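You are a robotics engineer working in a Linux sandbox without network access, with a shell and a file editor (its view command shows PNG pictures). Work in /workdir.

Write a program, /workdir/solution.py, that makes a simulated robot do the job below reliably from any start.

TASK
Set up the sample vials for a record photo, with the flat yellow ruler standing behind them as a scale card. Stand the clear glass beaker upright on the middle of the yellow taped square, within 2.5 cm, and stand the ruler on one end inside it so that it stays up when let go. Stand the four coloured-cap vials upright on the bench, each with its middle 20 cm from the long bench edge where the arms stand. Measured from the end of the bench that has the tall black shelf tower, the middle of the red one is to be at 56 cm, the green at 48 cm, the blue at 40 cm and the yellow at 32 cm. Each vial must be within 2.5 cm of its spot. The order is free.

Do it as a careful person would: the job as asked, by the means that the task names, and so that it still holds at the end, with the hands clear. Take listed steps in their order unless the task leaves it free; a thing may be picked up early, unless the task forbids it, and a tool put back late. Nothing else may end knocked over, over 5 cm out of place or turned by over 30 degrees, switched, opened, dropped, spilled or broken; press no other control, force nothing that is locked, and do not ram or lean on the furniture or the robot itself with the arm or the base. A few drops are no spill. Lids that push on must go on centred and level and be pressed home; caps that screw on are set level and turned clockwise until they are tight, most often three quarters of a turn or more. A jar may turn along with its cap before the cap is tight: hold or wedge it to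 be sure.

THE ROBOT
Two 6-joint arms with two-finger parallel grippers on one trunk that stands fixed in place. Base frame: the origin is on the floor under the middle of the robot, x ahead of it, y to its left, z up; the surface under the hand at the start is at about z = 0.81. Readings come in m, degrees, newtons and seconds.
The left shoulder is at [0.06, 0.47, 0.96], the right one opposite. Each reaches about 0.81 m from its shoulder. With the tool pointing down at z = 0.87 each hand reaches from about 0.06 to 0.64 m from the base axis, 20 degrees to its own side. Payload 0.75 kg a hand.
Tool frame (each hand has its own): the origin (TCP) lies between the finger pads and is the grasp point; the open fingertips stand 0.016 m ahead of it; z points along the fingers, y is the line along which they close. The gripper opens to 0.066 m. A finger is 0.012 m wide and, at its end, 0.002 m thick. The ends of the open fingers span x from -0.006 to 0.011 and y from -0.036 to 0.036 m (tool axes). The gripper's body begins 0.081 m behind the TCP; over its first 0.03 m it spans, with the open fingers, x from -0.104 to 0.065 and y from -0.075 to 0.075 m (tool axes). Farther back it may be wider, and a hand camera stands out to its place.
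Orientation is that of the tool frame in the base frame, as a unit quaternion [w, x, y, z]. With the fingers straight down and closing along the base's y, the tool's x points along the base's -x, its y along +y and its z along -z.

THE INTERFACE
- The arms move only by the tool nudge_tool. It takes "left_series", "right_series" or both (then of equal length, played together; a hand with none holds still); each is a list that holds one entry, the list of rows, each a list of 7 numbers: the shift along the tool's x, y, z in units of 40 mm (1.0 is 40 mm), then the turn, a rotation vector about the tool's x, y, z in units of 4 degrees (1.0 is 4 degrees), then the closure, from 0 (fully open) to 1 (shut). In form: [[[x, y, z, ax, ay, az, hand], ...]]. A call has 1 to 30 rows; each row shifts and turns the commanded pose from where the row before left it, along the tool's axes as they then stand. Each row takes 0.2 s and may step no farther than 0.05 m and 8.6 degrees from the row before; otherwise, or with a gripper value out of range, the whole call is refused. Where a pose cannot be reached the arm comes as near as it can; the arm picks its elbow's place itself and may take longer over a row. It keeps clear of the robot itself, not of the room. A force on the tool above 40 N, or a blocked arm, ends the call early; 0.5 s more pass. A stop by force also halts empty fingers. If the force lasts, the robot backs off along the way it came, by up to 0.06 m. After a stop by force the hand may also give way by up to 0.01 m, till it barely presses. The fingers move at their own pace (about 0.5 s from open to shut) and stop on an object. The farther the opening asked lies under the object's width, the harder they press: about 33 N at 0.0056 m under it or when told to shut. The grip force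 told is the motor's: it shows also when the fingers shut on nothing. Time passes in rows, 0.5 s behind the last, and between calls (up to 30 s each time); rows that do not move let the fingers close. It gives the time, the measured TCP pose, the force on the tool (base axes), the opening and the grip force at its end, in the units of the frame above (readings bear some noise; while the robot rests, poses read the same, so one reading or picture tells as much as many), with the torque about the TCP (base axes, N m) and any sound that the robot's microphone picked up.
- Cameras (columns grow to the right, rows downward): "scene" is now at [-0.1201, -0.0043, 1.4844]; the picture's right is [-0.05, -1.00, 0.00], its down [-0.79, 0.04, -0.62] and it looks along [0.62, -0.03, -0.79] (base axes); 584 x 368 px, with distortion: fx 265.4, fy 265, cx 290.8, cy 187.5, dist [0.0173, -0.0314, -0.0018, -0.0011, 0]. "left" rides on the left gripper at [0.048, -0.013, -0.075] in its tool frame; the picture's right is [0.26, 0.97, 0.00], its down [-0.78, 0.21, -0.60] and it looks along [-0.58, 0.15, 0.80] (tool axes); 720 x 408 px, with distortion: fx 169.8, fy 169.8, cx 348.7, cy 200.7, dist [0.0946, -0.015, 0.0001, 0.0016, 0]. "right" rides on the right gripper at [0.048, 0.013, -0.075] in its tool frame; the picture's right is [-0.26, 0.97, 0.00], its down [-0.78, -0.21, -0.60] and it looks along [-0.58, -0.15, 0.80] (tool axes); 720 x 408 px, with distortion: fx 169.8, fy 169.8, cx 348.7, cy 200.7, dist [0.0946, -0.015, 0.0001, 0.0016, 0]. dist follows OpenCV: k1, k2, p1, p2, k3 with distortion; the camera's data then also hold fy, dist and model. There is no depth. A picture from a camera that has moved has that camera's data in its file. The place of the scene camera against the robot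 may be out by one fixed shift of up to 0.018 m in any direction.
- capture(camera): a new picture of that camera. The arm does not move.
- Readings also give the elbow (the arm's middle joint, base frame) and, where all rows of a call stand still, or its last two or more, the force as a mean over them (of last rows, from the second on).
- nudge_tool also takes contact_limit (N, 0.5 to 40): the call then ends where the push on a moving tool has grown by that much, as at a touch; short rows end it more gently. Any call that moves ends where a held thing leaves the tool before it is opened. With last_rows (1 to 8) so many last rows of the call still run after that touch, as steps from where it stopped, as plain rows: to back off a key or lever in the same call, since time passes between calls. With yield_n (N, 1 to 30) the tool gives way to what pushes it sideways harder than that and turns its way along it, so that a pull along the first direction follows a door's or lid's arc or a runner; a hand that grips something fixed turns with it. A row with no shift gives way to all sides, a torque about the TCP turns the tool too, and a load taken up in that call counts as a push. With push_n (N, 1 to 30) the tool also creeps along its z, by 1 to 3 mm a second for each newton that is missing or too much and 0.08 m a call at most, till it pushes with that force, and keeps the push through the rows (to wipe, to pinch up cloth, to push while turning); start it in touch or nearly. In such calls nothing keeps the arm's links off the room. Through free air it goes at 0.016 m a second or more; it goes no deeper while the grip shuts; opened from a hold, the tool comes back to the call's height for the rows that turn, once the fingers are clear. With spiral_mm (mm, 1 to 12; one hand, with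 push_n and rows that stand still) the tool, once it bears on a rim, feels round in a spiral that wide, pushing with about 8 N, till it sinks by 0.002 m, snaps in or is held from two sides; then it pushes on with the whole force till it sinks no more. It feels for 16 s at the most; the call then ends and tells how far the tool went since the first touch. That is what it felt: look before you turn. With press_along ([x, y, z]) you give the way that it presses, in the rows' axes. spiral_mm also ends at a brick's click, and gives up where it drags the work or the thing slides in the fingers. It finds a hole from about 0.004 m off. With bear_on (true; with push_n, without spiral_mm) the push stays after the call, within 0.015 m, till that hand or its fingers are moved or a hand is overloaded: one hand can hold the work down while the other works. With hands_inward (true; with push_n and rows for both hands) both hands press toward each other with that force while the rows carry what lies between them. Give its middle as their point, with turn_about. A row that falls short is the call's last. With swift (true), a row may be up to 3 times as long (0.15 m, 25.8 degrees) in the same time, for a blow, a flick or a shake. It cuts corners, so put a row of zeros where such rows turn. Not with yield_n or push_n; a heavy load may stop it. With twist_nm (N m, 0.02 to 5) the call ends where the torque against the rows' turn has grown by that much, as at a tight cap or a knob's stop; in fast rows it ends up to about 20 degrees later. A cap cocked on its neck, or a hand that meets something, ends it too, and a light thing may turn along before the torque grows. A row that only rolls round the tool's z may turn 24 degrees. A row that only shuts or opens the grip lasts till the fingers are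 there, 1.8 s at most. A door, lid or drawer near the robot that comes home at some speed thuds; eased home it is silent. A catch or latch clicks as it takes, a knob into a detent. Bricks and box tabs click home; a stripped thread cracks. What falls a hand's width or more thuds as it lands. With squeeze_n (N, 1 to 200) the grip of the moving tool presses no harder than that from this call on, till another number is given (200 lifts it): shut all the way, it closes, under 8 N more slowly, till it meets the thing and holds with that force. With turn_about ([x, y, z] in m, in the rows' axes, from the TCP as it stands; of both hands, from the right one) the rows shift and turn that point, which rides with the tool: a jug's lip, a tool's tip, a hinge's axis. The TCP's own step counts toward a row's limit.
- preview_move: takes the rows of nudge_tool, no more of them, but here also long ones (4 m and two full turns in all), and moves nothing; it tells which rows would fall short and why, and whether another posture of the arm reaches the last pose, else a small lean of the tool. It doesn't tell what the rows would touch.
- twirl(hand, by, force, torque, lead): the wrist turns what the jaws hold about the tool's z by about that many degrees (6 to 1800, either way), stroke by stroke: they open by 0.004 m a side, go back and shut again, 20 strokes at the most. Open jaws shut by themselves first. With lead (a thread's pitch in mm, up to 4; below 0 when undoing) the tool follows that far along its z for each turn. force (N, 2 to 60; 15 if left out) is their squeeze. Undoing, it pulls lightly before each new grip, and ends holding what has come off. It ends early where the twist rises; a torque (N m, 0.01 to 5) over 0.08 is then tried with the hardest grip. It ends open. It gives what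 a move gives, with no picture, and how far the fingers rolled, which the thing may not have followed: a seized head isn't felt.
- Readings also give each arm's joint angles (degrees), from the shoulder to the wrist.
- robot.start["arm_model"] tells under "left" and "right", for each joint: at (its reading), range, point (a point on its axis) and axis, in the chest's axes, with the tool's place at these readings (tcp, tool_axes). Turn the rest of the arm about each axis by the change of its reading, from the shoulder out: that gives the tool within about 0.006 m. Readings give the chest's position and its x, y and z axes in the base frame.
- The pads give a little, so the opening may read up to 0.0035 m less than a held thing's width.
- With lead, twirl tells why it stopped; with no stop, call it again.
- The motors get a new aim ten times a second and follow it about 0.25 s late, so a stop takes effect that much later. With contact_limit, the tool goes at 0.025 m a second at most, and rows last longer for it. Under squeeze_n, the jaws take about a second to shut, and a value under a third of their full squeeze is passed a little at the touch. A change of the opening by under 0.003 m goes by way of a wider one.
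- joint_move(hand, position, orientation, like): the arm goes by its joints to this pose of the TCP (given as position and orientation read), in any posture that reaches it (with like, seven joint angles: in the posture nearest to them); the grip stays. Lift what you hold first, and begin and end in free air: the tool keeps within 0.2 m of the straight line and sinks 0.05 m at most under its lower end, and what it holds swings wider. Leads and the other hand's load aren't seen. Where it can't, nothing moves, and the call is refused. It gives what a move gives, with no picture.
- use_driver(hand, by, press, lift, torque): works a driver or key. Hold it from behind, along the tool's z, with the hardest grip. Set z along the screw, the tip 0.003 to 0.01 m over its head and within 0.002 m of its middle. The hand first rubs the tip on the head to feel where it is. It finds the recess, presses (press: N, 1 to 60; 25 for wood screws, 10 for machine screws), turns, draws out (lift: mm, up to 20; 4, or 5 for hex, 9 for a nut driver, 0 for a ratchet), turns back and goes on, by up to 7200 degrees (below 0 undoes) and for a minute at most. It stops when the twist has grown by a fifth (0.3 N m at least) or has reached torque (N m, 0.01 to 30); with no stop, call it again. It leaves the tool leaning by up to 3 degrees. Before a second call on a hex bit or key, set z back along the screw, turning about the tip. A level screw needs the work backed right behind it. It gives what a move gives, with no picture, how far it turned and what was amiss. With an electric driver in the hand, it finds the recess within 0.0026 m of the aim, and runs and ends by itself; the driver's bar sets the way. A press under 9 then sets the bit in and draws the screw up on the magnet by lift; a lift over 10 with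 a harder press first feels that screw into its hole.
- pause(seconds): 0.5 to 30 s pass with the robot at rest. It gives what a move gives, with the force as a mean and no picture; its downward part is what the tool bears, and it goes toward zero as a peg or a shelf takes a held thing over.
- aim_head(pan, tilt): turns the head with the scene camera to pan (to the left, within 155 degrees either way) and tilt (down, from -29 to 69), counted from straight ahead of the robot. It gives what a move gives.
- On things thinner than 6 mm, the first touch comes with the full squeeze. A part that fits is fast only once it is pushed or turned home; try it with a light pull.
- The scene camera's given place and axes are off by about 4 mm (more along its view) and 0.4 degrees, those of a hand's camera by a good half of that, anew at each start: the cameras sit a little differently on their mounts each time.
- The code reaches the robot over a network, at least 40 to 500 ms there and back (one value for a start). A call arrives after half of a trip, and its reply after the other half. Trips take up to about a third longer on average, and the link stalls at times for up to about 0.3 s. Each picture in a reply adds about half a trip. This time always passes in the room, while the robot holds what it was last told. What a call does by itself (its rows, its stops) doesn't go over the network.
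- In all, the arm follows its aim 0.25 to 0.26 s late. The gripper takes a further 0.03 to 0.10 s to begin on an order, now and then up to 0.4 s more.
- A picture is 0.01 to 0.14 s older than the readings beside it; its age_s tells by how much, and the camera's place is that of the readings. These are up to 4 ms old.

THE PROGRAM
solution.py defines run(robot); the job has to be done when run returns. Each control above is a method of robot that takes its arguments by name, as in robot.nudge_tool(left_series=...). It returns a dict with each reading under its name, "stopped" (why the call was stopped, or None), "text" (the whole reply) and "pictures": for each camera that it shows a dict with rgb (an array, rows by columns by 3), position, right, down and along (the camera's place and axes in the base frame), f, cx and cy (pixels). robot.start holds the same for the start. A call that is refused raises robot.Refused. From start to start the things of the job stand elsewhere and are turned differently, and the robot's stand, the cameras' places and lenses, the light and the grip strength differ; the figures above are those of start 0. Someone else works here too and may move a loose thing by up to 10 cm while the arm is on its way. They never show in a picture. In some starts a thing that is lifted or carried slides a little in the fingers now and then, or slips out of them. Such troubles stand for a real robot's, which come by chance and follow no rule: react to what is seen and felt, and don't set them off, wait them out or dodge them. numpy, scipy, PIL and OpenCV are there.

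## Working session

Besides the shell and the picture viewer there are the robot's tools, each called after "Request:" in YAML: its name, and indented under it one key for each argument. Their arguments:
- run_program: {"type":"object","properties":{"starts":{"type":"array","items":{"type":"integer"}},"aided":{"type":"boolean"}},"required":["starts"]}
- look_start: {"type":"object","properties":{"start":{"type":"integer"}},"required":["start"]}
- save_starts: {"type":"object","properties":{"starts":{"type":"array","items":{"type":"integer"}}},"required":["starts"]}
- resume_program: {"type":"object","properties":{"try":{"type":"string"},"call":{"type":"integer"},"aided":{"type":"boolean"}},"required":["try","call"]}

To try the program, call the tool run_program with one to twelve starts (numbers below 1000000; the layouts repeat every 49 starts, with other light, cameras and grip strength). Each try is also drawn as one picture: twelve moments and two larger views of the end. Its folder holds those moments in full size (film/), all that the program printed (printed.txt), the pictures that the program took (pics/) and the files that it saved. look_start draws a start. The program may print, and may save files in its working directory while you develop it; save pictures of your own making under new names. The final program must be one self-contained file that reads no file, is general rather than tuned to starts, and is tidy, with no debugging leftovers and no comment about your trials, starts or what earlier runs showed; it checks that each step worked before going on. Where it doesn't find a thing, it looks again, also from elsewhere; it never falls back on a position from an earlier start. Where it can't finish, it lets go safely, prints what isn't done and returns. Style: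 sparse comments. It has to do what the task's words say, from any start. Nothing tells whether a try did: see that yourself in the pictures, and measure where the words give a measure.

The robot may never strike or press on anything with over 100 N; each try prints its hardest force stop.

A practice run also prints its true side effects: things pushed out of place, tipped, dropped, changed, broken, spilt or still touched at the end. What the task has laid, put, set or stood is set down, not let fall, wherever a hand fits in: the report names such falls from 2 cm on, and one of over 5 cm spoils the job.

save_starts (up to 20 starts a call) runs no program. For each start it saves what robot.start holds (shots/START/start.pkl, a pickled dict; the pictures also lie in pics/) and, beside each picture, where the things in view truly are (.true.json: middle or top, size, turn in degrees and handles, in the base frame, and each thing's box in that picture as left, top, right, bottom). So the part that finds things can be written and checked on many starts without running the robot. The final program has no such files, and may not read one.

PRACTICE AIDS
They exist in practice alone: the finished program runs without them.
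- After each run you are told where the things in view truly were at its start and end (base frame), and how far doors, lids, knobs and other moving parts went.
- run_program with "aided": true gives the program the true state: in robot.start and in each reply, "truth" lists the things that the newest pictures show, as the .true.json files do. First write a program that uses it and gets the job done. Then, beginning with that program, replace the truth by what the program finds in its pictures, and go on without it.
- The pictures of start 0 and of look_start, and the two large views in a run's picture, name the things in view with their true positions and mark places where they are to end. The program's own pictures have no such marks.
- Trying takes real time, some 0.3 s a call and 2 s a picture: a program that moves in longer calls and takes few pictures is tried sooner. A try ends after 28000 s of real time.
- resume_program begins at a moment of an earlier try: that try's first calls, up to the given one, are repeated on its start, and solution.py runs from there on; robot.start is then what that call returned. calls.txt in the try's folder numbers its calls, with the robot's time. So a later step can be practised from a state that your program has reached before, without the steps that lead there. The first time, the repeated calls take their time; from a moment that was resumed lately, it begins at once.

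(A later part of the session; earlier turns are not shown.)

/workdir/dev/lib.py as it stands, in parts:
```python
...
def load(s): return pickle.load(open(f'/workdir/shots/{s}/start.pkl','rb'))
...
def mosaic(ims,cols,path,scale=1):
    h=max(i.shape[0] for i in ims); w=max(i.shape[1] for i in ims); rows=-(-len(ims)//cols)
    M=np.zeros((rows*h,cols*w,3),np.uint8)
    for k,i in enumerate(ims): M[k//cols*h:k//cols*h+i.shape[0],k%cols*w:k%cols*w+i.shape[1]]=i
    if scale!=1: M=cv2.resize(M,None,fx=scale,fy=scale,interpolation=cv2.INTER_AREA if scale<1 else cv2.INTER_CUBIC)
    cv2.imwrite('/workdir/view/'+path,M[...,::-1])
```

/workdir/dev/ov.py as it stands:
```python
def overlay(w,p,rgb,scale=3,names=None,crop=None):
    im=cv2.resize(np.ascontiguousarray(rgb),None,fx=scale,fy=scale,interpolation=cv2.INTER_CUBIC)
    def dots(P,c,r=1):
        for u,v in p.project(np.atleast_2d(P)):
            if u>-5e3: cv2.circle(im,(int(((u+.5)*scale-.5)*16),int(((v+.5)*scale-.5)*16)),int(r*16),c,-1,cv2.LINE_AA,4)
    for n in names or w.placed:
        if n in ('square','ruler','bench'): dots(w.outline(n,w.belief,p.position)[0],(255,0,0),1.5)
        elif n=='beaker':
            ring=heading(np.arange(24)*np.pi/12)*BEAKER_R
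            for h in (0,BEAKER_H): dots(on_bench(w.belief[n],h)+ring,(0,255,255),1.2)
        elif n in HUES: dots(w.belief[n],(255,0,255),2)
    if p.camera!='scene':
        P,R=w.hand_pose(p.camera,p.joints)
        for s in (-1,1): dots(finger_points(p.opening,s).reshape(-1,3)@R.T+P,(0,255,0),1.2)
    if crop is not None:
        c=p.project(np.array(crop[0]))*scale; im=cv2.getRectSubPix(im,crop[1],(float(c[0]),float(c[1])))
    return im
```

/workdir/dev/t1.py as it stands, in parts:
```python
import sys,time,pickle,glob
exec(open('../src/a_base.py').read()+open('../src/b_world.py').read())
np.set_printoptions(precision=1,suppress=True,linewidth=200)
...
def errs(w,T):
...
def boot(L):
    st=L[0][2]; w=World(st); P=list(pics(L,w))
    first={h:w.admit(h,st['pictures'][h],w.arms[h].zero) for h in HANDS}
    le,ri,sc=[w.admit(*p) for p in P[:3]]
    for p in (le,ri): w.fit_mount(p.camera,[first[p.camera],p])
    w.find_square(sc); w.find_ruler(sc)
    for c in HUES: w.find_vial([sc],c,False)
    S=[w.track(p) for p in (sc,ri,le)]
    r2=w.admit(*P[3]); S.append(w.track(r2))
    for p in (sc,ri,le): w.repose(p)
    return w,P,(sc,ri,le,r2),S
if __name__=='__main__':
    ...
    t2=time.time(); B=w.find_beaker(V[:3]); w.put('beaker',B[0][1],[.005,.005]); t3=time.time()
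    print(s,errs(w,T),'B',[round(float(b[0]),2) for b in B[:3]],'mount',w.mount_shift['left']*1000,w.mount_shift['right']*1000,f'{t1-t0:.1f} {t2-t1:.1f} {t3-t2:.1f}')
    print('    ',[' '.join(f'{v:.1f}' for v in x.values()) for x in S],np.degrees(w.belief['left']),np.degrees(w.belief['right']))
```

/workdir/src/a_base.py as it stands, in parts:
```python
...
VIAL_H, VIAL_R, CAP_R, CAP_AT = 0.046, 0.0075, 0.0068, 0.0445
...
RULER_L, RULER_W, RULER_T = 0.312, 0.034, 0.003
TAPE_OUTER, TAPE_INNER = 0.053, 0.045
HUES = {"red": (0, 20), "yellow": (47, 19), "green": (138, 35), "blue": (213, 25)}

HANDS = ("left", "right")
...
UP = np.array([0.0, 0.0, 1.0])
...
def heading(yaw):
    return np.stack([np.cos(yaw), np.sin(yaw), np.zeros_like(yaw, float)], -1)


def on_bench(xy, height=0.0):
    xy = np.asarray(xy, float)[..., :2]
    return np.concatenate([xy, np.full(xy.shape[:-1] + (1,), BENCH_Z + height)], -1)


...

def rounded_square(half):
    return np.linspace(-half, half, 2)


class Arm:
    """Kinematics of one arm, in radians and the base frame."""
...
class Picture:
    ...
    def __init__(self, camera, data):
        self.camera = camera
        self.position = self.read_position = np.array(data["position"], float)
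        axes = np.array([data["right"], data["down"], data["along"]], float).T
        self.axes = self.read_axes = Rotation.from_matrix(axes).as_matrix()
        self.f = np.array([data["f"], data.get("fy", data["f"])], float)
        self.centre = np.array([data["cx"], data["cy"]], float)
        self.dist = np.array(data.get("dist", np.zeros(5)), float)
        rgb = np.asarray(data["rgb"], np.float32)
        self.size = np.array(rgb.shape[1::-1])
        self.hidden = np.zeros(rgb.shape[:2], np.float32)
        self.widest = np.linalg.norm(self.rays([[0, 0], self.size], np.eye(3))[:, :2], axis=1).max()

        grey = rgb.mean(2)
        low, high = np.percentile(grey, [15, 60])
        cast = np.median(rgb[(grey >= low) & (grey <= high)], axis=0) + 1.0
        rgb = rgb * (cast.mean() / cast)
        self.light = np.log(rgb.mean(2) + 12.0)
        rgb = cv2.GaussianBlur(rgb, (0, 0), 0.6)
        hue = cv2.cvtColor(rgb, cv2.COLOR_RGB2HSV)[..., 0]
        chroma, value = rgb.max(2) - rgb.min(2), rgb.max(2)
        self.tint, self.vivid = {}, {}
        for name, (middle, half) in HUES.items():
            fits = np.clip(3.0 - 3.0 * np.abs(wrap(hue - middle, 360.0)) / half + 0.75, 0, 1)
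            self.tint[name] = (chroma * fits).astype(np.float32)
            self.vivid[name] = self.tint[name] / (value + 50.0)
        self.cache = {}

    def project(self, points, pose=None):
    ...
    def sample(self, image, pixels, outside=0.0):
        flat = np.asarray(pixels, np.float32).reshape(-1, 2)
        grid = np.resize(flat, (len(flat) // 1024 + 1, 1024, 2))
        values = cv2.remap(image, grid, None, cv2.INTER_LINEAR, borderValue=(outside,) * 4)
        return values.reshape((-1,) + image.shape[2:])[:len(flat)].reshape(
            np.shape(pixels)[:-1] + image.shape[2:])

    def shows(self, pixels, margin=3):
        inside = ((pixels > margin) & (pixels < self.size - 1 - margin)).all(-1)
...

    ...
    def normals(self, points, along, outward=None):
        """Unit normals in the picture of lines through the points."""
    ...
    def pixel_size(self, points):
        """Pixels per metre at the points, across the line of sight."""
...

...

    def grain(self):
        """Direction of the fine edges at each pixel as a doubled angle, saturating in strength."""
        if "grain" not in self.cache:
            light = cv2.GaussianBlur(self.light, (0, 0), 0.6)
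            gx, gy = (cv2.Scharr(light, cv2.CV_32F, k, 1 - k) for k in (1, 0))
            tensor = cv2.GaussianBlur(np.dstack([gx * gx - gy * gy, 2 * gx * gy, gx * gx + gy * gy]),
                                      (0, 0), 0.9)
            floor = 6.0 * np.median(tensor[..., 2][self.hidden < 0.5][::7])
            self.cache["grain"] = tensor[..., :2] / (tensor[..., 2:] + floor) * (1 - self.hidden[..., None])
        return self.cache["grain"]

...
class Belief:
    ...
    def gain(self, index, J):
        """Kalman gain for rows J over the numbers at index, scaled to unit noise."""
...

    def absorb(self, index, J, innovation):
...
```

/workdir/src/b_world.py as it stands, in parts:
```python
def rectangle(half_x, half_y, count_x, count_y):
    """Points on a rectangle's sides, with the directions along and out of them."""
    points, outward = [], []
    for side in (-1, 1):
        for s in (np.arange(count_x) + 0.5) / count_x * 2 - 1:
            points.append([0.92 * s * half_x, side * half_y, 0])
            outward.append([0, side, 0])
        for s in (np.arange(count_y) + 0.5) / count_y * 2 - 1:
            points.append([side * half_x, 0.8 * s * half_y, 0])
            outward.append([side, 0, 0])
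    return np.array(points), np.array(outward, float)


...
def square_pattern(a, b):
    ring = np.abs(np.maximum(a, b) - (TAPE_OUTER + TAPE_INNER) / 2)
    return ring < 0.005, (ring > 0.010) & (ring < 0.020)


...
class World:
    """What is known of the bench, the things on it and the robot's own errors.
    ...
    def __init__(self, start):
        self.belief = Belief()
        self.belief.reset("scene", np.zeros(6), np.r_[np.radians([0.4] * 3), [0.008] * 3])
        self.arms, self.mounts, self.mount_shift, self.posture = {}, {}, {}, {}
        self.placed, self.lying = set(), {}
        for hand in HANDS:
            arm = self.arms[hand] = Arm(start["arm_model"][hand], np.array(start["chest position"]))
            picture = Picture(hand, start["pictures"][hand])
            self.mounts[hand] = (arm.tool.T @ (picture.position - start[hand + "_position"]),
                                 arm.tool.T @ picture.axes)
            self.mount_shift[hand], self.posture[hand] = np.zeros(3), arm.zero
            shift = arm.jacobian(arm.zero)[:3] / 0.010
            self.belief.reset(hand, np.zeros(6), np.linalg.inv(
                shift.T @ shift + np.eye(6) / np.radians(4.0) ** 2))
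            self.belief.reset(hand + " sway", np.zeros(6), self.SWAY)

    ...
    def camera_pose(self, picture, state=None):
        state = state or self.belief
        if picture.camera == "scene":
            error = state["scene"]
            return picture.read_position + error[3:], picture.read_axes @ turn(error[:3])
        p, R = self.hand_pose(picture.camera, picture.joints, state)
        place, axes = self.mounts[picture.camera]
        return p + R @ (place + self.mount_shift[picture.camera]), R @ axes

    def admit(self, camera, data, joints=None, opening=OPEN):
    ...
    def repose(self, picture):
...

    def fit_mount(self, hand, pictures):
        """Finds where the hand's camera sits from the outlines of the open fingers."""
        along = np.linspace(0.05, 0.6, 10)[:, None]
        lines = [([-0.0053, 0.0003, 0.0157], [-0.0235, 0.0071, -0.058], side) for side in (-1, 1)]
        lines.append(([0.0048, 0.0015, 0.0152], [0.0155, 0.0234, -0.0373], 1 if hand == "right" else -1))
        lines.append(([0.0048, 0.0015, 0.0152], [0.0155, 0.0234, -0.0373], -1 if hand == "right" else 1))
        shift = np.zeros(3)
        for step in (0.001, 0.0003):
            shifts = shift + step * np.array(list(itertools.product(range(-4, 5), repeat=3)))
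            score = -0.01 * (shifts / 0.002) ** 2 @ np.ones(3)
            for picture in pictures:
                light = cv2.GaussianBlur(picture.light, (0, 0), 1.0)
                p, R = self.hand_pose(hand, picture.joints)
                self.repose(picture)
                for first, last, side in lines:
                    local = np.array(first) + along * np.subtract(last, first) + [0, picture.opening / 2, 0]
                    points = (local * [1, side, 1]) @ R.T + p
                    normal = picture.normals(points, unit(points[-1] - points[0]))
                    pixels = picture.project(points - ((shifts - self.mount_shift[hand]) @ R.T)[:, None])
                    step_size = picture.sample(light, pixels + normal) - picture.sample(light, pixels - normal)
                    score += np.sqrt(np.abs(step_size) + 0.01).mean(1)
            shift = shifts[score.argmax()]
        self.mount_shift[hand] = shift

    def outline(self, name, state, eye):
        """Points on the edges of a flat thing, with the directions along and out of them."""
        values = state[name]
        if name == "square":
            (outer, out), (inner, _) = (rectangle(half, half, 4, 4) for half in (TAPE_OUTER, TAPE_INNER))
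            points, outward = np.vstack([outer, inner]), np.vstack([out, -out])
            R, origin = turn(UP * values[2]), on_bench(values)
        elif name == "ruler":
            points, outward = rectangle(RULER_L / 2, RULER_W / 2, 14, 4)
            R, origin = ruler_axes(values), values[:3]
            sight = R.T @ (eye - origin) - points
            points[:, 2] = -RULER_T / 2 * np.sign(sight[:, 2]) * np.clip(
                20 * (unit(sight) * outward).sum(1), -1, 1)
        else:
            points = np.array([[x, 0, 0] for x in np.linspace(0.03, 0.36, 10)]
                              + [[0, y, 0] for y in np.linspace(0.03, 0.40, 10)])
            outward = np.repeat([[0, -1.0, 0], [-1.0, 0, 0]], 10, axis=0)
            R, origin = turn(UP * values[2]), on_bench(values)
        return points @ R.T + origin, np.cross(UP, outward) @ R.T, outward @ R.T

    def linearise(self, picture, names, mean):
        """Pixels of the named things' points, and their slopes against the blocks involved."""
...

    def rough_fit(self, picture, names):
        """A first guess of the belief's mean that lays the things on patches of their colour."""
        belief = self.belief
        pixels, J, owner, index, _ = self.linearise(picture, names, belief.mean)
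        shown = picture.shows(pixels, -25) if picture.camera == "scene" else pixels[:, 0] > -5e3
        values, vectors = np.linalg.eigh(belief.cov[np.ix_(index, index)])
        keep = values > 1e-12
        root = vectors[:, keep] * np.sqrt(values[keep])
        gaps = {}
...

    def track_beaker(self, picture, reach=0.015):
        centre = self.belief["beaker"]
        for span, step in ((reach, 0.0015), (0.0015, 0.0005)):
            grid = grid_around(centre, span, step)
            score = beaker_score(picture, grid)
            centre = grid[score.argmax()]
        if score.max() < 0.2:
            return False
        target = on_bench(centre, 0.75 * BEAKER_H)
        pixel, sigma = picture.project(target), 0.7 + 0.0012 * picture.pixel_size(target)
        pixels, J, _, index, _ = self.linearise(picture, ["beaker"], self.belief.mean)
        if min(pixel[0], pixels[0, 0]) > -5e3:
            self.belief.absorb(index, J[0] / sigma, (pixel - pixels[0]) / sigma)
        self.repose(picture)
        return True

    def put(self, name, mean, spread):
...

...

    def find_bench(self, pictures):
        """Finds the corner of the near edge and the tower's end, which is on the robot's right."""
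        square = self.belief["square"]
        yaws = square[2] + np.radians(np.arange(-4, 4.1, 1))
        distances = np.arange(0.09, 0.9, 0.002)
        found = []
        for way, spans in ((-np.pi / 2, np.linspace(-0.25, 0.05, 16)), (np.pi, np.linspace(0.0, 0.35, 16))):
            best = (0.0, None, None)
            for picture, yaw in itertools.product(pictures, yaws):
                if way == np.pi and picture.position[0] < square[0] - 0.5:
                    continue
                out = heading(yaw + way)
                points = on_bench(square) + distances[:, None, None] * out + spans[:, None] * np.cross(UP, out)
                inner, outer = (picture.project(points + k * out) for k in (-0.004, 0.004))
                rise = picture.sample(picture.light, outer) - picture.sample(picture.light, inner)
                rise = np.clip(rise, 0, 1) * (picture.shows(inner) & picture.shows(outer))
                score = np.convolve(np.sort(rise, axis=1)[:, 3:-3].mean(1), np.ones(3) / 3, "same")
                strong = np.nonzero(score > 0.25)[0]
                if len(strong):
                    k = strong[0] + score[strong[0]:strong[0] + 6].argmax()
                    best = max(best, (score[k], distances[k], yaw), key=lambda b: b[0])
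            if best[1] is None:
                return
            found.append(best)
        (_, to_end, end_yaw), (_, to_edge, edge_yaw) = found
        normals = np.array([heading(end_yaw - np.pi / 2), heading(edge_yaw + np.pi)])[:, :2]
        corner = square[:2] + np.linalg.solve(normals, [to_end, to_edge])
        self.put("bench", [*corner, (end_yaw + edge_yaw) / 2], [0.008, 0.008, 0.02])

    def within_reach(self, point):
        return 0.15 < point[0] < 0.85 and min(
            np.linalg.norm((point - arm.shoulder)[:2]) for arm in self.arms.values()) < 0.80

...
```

View /workdir/view/a.png

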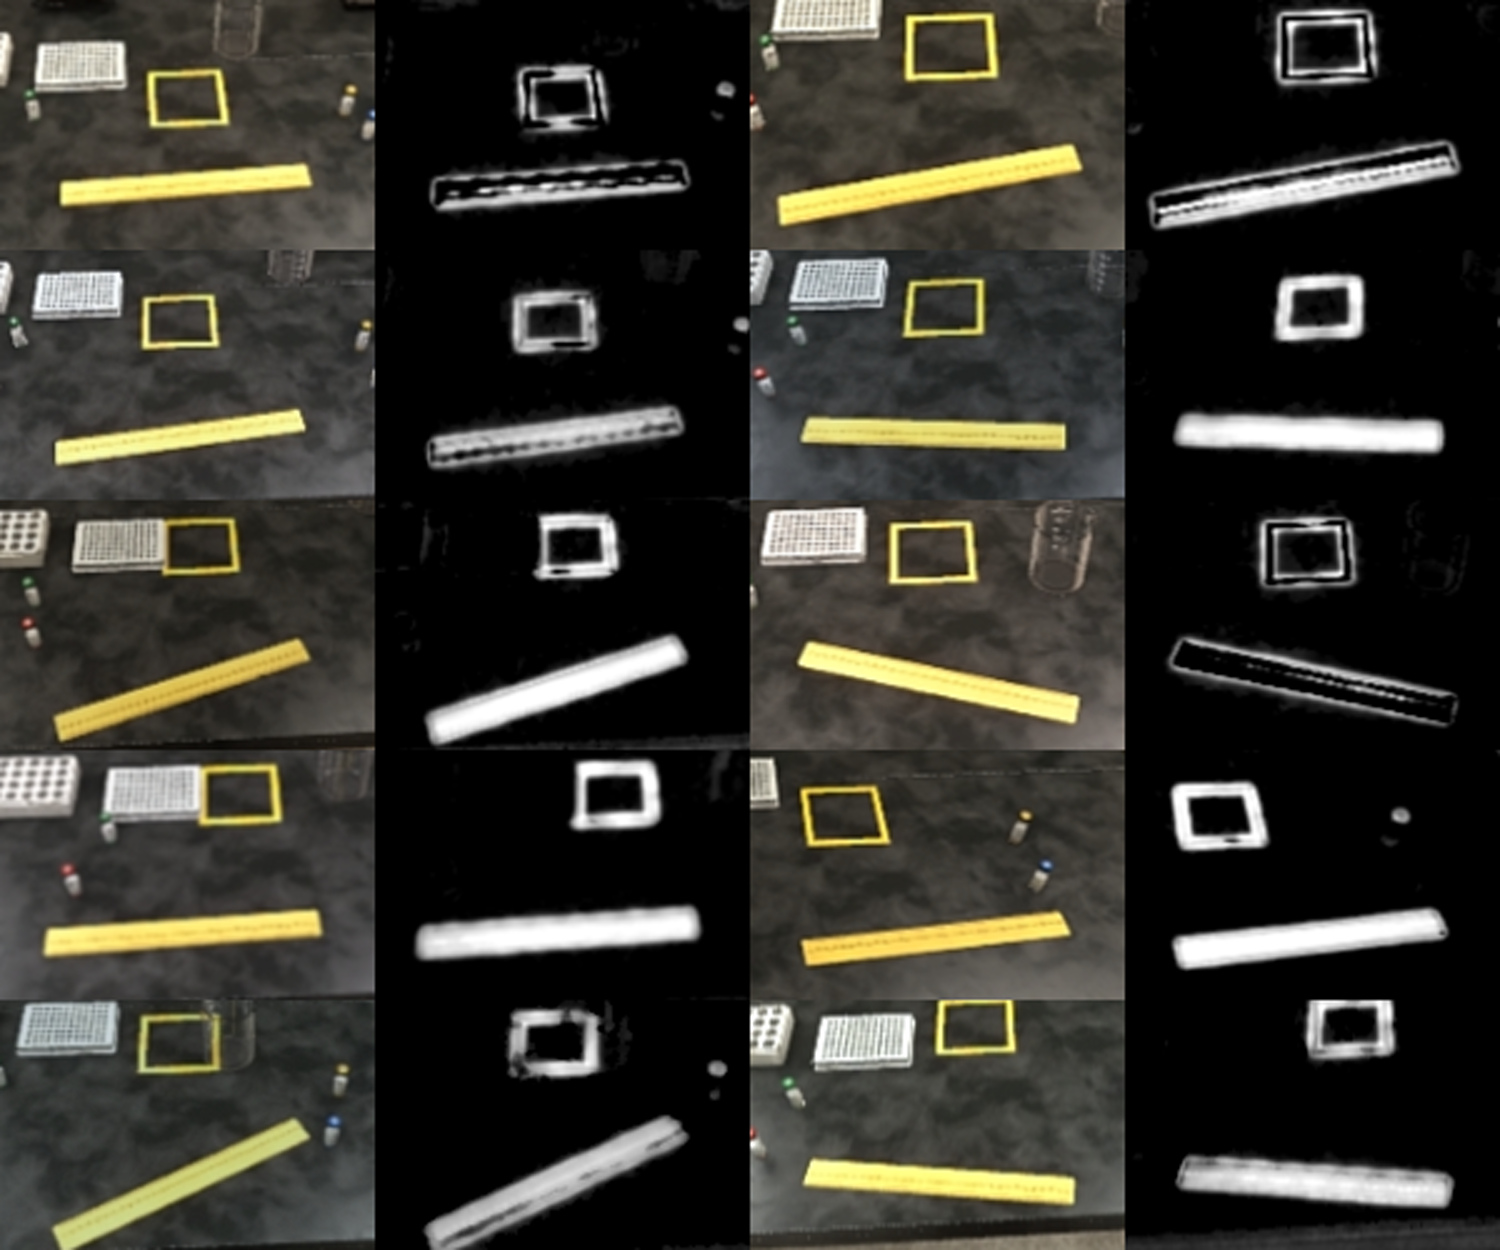

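```bash
cd /workdir/dev; cat > t2.py <<'EOF'
exec(open('t1.py').read().split("if __name__")[0]); exec(open('ov.py').read())
from lib import mosaic
World.fit_mount=lambda *a:None
ims=[]
for s in sys.argv[1:]:
    L=pickle.load(open(f'../runs/006_start{s}/log.pkl','rb')); T=L[0][2]['truth']
    w,P,V,S=boot(L); w.find_bench(V); print(s,errs(w,T))
    for k,j in ((0,2),(1,1),(3,3)): ims.append(overlay(w,V[k],P[j][1]['rgb'],1))
mosaic(ims,3,'a.png',.9)
EOF
python3 t2.py 1 3 16 2>&1 | grep -v Warn
```

```text
1 sq(10,5) ru(5,3) be(--) re(5,5) ye(5,0) gr(5,4) bl(4,0) bench(-24,17,-3.2)
3 sq(9,5) ru(3,0) be(--) re(1,4) ye(2,2) gr(1,4) bl(1,3) bench(19,7,2.3)
16 sq(8,-5) ru(5,-3) be(--) re(8,-4) ye(6,-6) gr(8,-4) bl(4,-4) bench(-0,5,-0.9)
```

View /workdir/view/a.png

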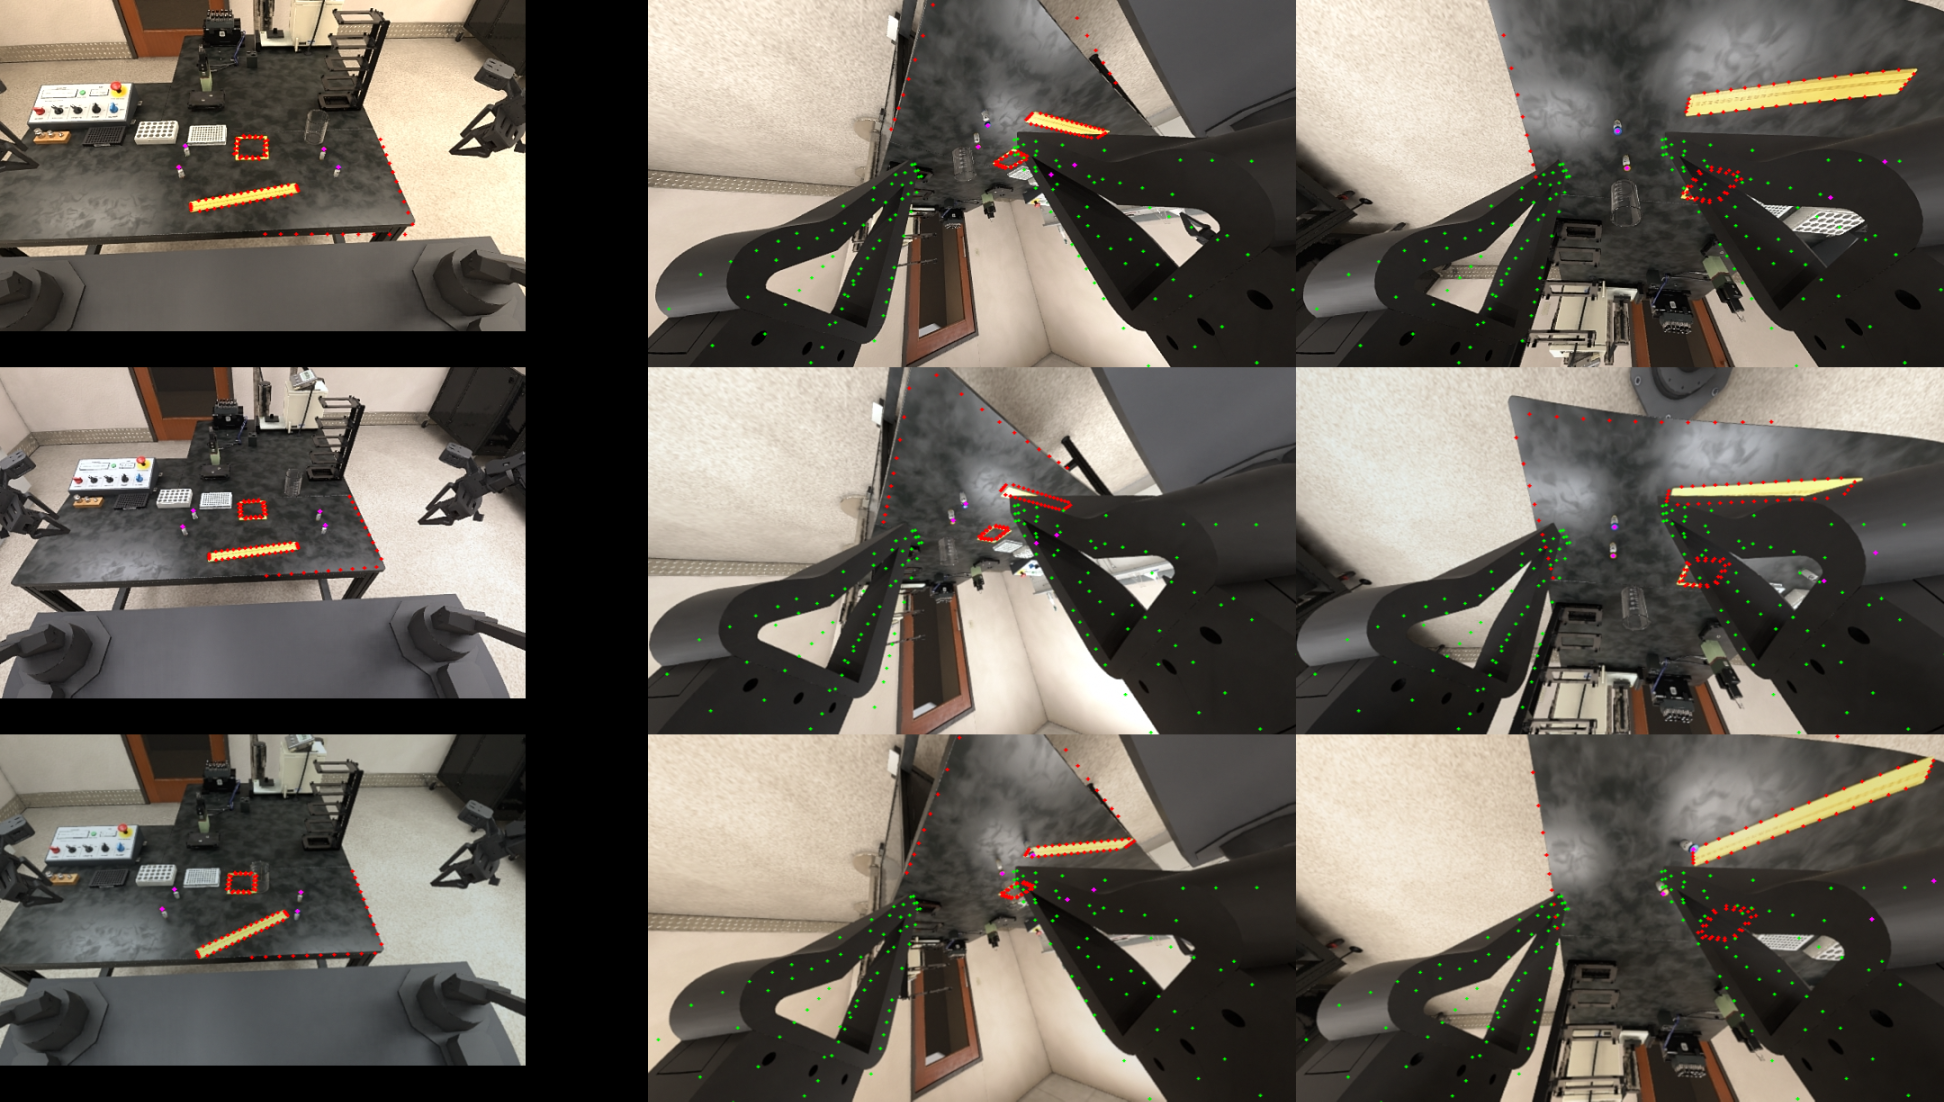

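```bash
cd /workdir; python3 - <<'EOF'
import re
a=open('src/a_base.py').read()
a=a.replace('''def rounded_square(half):
    return np.linspace(-half, half, 2)


''','')
a=a.replace('TAPE_OUTER, TAPE_INNER = 0.053, 0.045','TAPE_AT, TAPE_W = 0.049, 0.008')
a=a.replace('"yellow": (47, 19)','"yellow": (54, 29)')
a=a.replace('''        self.light = np.log(rgb.mean(2) + 12.0)
''','''        self.light = np.log(rgb.mean(2) + 12.0)
        self.warmth = (rgb @ [0.5, 0.5, -0.6]).astype(np.float32)
''')
open('src/a_base.py','w').write(a)
b=open('src/b_world.py').read()
b=b.replace('(TAPE_OUTER + TAPE_INNER) / 2','TAPE_AT')
i=b.index('    def fit_mount'); j=b.index('    def outline'); b=b[:i]+b[j:]
b=b.replace('self.arms, self.mounts, self.mount_shift, self.posture = {}, {}, {}, {}','self.arms, self.mounts, self.posture = {}, {}, {}')
b=b.replace('self.mount_shift[hand], self.posture[hand] = np.zeros(3), arm.zero','self.posture[hand] = arm.zero')
b=b.replace('p + R @ (place + self.mount_shift[picture.camera])','p + R @ place')
b=b.replace('''            (outer, out), (inner, _) = (rectangle(half, half, 4, 4) for half in (TAPE_OUTER, TAPE_INNER))
            points, outward = np.vstack([outer, inner]), np.vstack([out, -out])
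''','''            points, outward = rectangle(TAPE_AT, TAPE_AT, 6, 6)
''')
b=b.replace("points.append([0.92 * s * half_x, side * half_y, 0])","points.append([0.9 * s * half_x, side * half_y, 0])").replace("0.8 * s * half_y","0.9 * s * half_y")
i=b.index('    def rough_fit'); j=b.index('    def track_beaker')
b=b[:i]+'''    def in_view(self, picture, name, state, pixels):
        shown = picture.shows(pixels)
        if name == "bench":
            points, _, outward = self.outline(name, state, picture.position)
            shown &= ((picture.position - points) * outward).sum(1) < 0.04
        return shown

    def rough_fit(self, picture, names):
        """A first guess of the belief's mean that lays the things on patches of their colour."""
        belief = self.belief
        pixels, J, owner, index, state = self.linearise(picture, names, belief.mean)
        values, vectors = np.linalg.eigh(belief.cov[np.ix_(index, index)])
        keep = values > 1e-12
        slopes = J @ (vectors[:, keep] * np.sqrt(values[keep]))
        usable = pixels[:, 0] > -5e3
        if "bench" in names:
            usable[owner == "bench"] = self.in_view(picture, "bench", state, pixels[owner == "bench"])
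            outward = picture.normals(*self.outline("bench", state, picture.position))[usable[owner == "bench"]]
        random = np.random.default_rng(0)
        best = np.zeros((1, keep.sum()))
        for spread, count in ((1.2, 4000), (0.3, 1500), (0.1, 800), (0.04, 500)):
            draws = best[random.integers(len(best), size=count)]
            draws = np.vstack([best, draws + spread * random.standard_normal(draws.shape)])
            moved = pixels + np.einsum("pak,dk->dpa", slopes, draws, optimize=True)
            width = 1.5 + 5 * spread
            score = -0.03 * (draws ** 2).sum(1)
            for name in names:
                part = moved[:, (owner == name) & usable]
                if not part.size:
                    continue
                if name == "bench":
                    inner, outer = (picture.sample(picture.light, part + k * outward) for k in (-width, width))
                    near = np.clip(outer - inner, 0, 0.7)
                else:
                    gaps = picture.sample(picture.gaps(name), part, 1e3)
                    near = 1 / (1 + (gaps / width) ** 2)
                score += np.where(picture.shows(part), near, 0.25).sum(1) * (1.0 if name in HUES else 0.1)
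            best = draws[np.argsort(-score)[:12]]
        return belief.mean + belief.cov[:, index] @ (vectors[:, keep] / np.sqrt(values[keep])) @ best[0]

    def find_edges(self, picture, name, pixels, state, gate):
        """Normals of a thing's outline, how far out the picture has it, and where it does."""
        points, along, outward = self.outline(name, state, picture.position)
        normal = picture.normals(points, along, outward)
        steps = np.arange(-gate - 2, gate + 3.0)
        line = pixels[:, None] + steps[:, None] * normal[:, None]
        image = -picture.light if name == "bench" else picture.warmth
        aside = lambda k: picture.sample(image, line + (k * normal)[:, None])
        if name == "square":
            half = ((picture.project(points + TAPE_W / 2 * outward) - pixels) * normal).sum(1, keepdims=True)
            half = np.clip(half, 0.5, 12)
            response = (aside(-0.6 * half) + aside(0.6 * half) - aside(-half - 1.5) - aside(half + 1.5)) / 2
        else:
            response = aside(-0.75) - aside(0.75)
        peak = (response / (1 + 0.5 * (steps / gate) ** 2))[:, 2:-2].argmax(1) + 2
        rows = np.arange(len(peak))[:, None]
        window = peak[:, None] + np.arange(-2, 3)
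        top = response[rows[:, 0], peak]
        weight = np.maximum(response[rows, window] - 0.5 * top[:, None], 0) + 1e-9
        offset = (weight * steps[window]).sum(1) / weight.sum(1)
        found = picture.shows(pixels + offset[:, None] * normal)
        if name == "bench":
            return normal, offset, found & (top > 0.2)
        inside = pixels + (offset[:, None] - 1.5 * (name == "ruler")) * normal
        return normal, offset, found & (top > 12) & (picture.sample(picture.vivid["yellow"], inside) > 0.08)

    def track(self, picture, names=None):
        """Fits the belief to a picture. Gives, for each thing in view, the share that was seen."""
        belief = self.belief
        names = [name for name in ("square", "ruler", "bench", *HUES)
                 if name in self.placed and (names is None or name in names)]
        mean = self.rough_fit(picture, names)
        for gate in (6, 4, 3, 3):
            pixels, J, owner, index, state = self.linearise(picture, names, mean)
            rows, misses, seen = [np.zeros((0, len(index)))], [np.zeros(0)], {}
            for name in names:
                mine = owner == name
                shown = self.in_view(picture, name, state, pixels[mine])
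                if not shown.any():
                    continue
                if name in HUES:
                    scale = picture.pixel_size(state[name])
                    blobs = picture.blobs(name)
                    blobs = blobs[np.abs(np.log(blobs[:, 2] / (2 * CAP_R * scale + 0.8))) < 0.55]
                    gaps = np.linalg.norm(blobs[:, :2] - pixels[mine], axis=1)
                    seen[name] = float(gaps.min(initial=np.inf) < gate + 0.003 * scale)
                    if not seen[name]:
                        continue
                    slope, miss = J[mine][0], blobs[gaps.argmin(), :2] - pixels[mine][0]
                    sigma, outlier = 0.4 + 0.0005 * scale, np.linalg.norm(miss)
                else:
                    normal, offset, found = self.find_edges(picture, name, pixels[mine], state, gate)
                    found &= shown
                    seen[name] = (found & (np.abs(offset) < 1.5)).sum() / max(shown.sum(), 6)
                    if gate == 3 and seen[name] < 0.2:
                        continue
                    slope, miss = np.einsum("pa,pak->pk", normal, J[mine])[found], offset[found]
                    sigma, outlier = 0.8, miss
                weight = np.ones(len(miss)) / sigma / np.sqrt(1 + (outlier / (0.5 * gate * sigma)) ** 2)
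                rows.append(slope * weight[:, None])
                misses.append(miss * weight)
            rows = np.vstack(rows)
            innovation = np.concatenate(misses) + rows @ (mean - belief.mean)[index]
            mean = belief.mean + belief.gain(index, rows) @ innovation
        belief.absorb(index, rows, innovation)
        self.repose(picture)
        return seen

'''+b[j:]
i=b.index('    def find_bench'); j=b.index('    def within_reach')
b=b[:i]+'''    def find_border(self, picture, out, spans):
        """Strength and distance from the square of the first straight rise to the pale floor."""
        distances = np.arange(0.09, 0.9, 0.002)
        points = on_bench(self.belief["square"]) + distances[:, None, None] * out + np.outer(spans, np.cross(UP, out))
        inner, outer = (picture.project(points + k * out) for k in (-0.004, 0.004))
        rise = picture.sample(picture.light, outer) - picture.sample(picture.light, inner)
        rise = np.clip(rise, 0, 1) * (picture.shows(inner) & picture.shows(outer))
        score = np.convolve(np.sort(rise, axis=1)[:, 3:-3].mean(1), np.ones(3) / 3, "same")
        first = np.argmax(score > 0.25)
        peak = first + score[first:first + 6].argmax()
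        return score[peak], distances[peak]

    def find_bench(self, scene, overhead):
        """Finds the corner of the near edge and the tower's end, which is on the robot's right."""
        square = self.belief["square"]
        end_fit, to_end, yaw = max((*self.find_border(scene, heading(yaw - np.pi / 2), np.linspace(-0.25, 0.05, 16)), yaw)
                                   for yaw in square[2] + np.radians(np.arange(-4, 4.1, 0.5)))
        edge_fit, to_edge = max(self.find_border(picture, -heading(yaw), middle + np.linspace(-0.15, 0.15, 16))
                                for picture in overhead for middle in (-0.2, 0.0, 0.2))
        if min(end_fit, edge_fit) > 0.25:
            corner = on_bench(square) + to_end * heading(yaw - np.pi / 2) - to_edge * heading(yaw)
            self.put("bench", [*corner[:2], yaw], [0.012, 0.008, 0.015])

'''+b[j:]
b=b.replace('''np.linspace(0.03, 0.36, 10)]
                              + [[0, y, 0] for y in np.linspace(0.03, 0.40, 10)])
            outward = np.repeat([[0, -1.0, 0], [-1.0, 0, 0]], 10, axis=0)''','''np.arange(1, 13) * 0.03]
                              + [[0, y, 0] for y in np.arange(1, 25) * 0.04])
            outward = np.repeat([[0, -1.0, 0], [-1.0, 0, 0]], [12, 24], axis=0)''')
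open('src/b_world.py','w').write(b)
a=open('src/a_base.py').read()
a=a.replace('''    def grain(self):''','''    def gaps(self, name):
        """Each pixel's distance from the nearest one that may belong to the named thing."""
        mask = np.zeros(self.hidden.shape, np.uint8)
        if name in HUES:
            columns, rows = self.blobs(name)[:, :2].round().astype(int).T
            mask[rows, columns] = 1
        else:
            crest = cv2.dilate(self.warmth, np.ones((5, 5)))
            mask[(self.vivid["yellow"] > 0.1) & (self.warmth > 0.6 * crest)] = 1
            if name == "ruler":
                mask -= cv2.erode(mask, np.ones((3, 3), np.uint8))
        return np.minimum(cv2.distanceTransform(1 - mask, cv2.DIST_L2, 3), 1e3)

    def grain(self):''')
open('src/a_base.py','w').write(a)
EOF
cd dev; python3 - <<'EOF'
s=open('t1.py').read()
s=s.replace("    first={h:w.admit(h,st['pictures'][h],w.arms[h].zero) for h in HANDS}\n","").replace("    for p in (le,ri): w.fit_mount(p.camera,[first[p.camera],p])\n","")
s=s.replace("    r2=w.admit(*P[3]); S.append(w.track(r2))\n    for p in (sc,ri,le): w.repose(p)\n","    w.find_bench(sc,[ri,le]); w.first=errs(w,st['truth'])\n    S=[w.track(w.admit(*p)) for p in P[:3]]\n    for p in (sc,ri,le): w.repose(p)\n    r2=None\n")
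s=s.replace("    w.find_bench(V)\n","").replace("'mount',w.mount_shift['left']*1000,w.mount_shift['right']*1000,","w.first.split()[-1],")
open('t1.py','w').write(s)
EOF
python3 t1.py 0 1 3 5 7 9 10 11 16 17 2>&1
```

```text
0 sq(1,2) ru(1,2) be(-1,4) re(1,2) ye(2,2) gr(2,2) bl(1,2) bench(8,6,0.6) B [1.32, 0.6, 0.42] bench(5,5,0.4) 1.5 0.5 1.6
     ['1.0 0.6 0.7 1.0 1.0', '0.8 0.6 0.6 1.0 1.0', '1.0 1.0 1.0 1.0 1.0 1.0 1.0'] [ 0.9  0.3  0.4 -1.5 -1.7 -1.5] [-0.6  1.  -0.2  1.6  0.4 -0.7]
1 sq(2,1) ru(3,3) be(1,1) re(4,3) ye(0,0) gr(3,1) bl(0,1) bench(5,8,0.3) B [1.07, 0.48, 0.44] bench(-1,11,0.1) 1.7 0.6 1.8
     ['1.0 1.0 0.8 1.0 1.0', '1.0 0.8 0.5 1.0 1.0', '1.0 1.0 1.0 1.0 1.0 1.0 1.0'] [-0.8  2.  -1.4 -0.6  1.6 -3.6] [ 0.5  0.3  0.5 -1.  -1.3  0.3]
3 sq(2,3) ru(2,3) be(3,1) re(2,3) ye(1,1) gr(3,3) bl(1,1) bench(6,8,0.4) B [1.09, 0.41, 0.35] bench(6,10,0.7) 1.7 0.3 1.7
     ['1.0 0.8 0.0 1.0 1.0', '1.0 0.2 1.0 1.0', '1.0 1.0 1.0 1.0 1.0 1.0 1.0'] [-2.3 -0.3 -0.4  3.   0.3 -1.3] [ 1.8  1.7 -1.6 -0.5  1.9  1.1]
5 sq(6,1) ru(7,1) be(10,2) re(7,1) ye(6,0) gr(6,1) bl(6,1) bench(11,7,0.4) B [0.71, 0.45, 0.41] bench(1,8,-0.2) 1.6 0.3 1.7
     ['1.0 1.0 0.6 1.0 1.0 1.0', '0.5 1.0 0.3 1.0 1.0', '1.0 1.0 1.0 1.0 1.0 1.0 1.0'] [-4.7  0.9  0.2  7.4 -0.1 -4.7] [-2.3 -0.2  0.1  3.8 -0.  -1. ]
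7 sq(-1,-0) ru(-1,1) be(-1,-0) re(0,1) ye(-2,-1) gr(0,1) bl(-2,-1) bench(5,4,0.8) B [1.29, 0.62, 0.42] bench(0,5,0.4) 1.6 0.5 1.7
     ['0.6 0.9 0.8 1.0 1.0', '0.8 1.0 0.5 1.0 1.0', '1.0 1.0 1.0 1.0 1.0 1.0 1.0'] [ 1.4  1.4 -1.7 -3.2  2.  -1.8] [ 1.2 -0.4  1.2 -2.7 -0.7  3.1]
9 sq(3,-2) ru(3,-1) be(7,-1) re(4,-1) ye(0,-2) gr(4,-1) bl(2,-2) bench(8,2,0.7) B [0.77, 0.49, 0.48] bench(2,5,-0.2) 1.7 0.5 1.7
     ['1.0 1.0 0.7 1.0 1.0', '0.9 1.0 0.3 1.0 1.0', '1.0 1.0 1.0 1.0 1.0 1.0 1.0'] [ 1.   0.9  0.2 -1.7 -1.9  0.9] [ 4.4  0.7  1.1 -6.4 -2.1  1.1]
10 sq(5,1) ru(5,2) be(5,3) re(5,2) ye(2,1) gr(5,2) bl(3,2) bench(12,6,1.1) B [0.73, 0.42, 0.4] bench(10,9,0.0) 1.6 0.4 1.7
     ['0.5 0.9 0.8 1.0', '0.9 1.0 0.2 1.0 1.0 1.0', '1.0 1.0 1.0 1.0 1.0 1.0 1.0'] [ 0.1  3.1 -2.2 -2.1  2.2 -0.6] [-3.1 -0.1  0.3  6.3 -0.2 -0.4]
11 sq(-2,4) ru(-3,4) be(-2,6) re(-4,5) ye(-4,3) gr(-3,5) bl(-4,3) bench(5,5,0.9) B [0.88, 0.55, 0.44] bench(-4,6,0.5) 1.7 0.4 1.5
     ['0.7 0.8', '1.0 1.0 0.5 1.0 1.0', '1.0 1.0 1.0 1.0 1.0 1.0 1.0'] [-0.2 -0.8  4.5  4.9 -3.4 -0.5] [ 2.6  0.1  0.1 -2.  -0.3  0.4]
16 sq(3,0) ru(4,2) be(6,-1) re(8,1) ye(5,-0) gr(6,1) bl(4,1) bench(6,8,0.2) B [0.46, 0.46, 0.42] bench(8,7,-0.3) 1.5 0.3 1.7
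     ['0.9 0.7 0.8 1.0 1.0', '1.0 0.9 0.4 1.0 1.0', '1.0 1.0 1.0 1.0 1.0 1.0 1.0'] [ 1.8  2.4 -1.  -2.6 -1.3 -1.6] [-0.5  0.6 -0.1  1.3 -0.2 -0.4]
17 sq(4,-3) ru(5,-3) be(4,0) re(5,-2) ye(4,-3) gr(4,-2) bl(4,-3) bench(10,2,0.5) B [1.11, 0.46, 0.4] bench(-1,3,-0.5) 1.6 0.5 1.8
     ['1.0 1.0 0.7 1.0 1.0 1.0', '1.0 1.0 0.4 1.0 1.0', '1.0 1.0 1.0 1.0 1.0 1.0 1.0'] [-0.6  1.3  0.   1.8 -0.5  0.7] [ 0.2  0.4  0.3 -0.5 -0.1  0.8]
```

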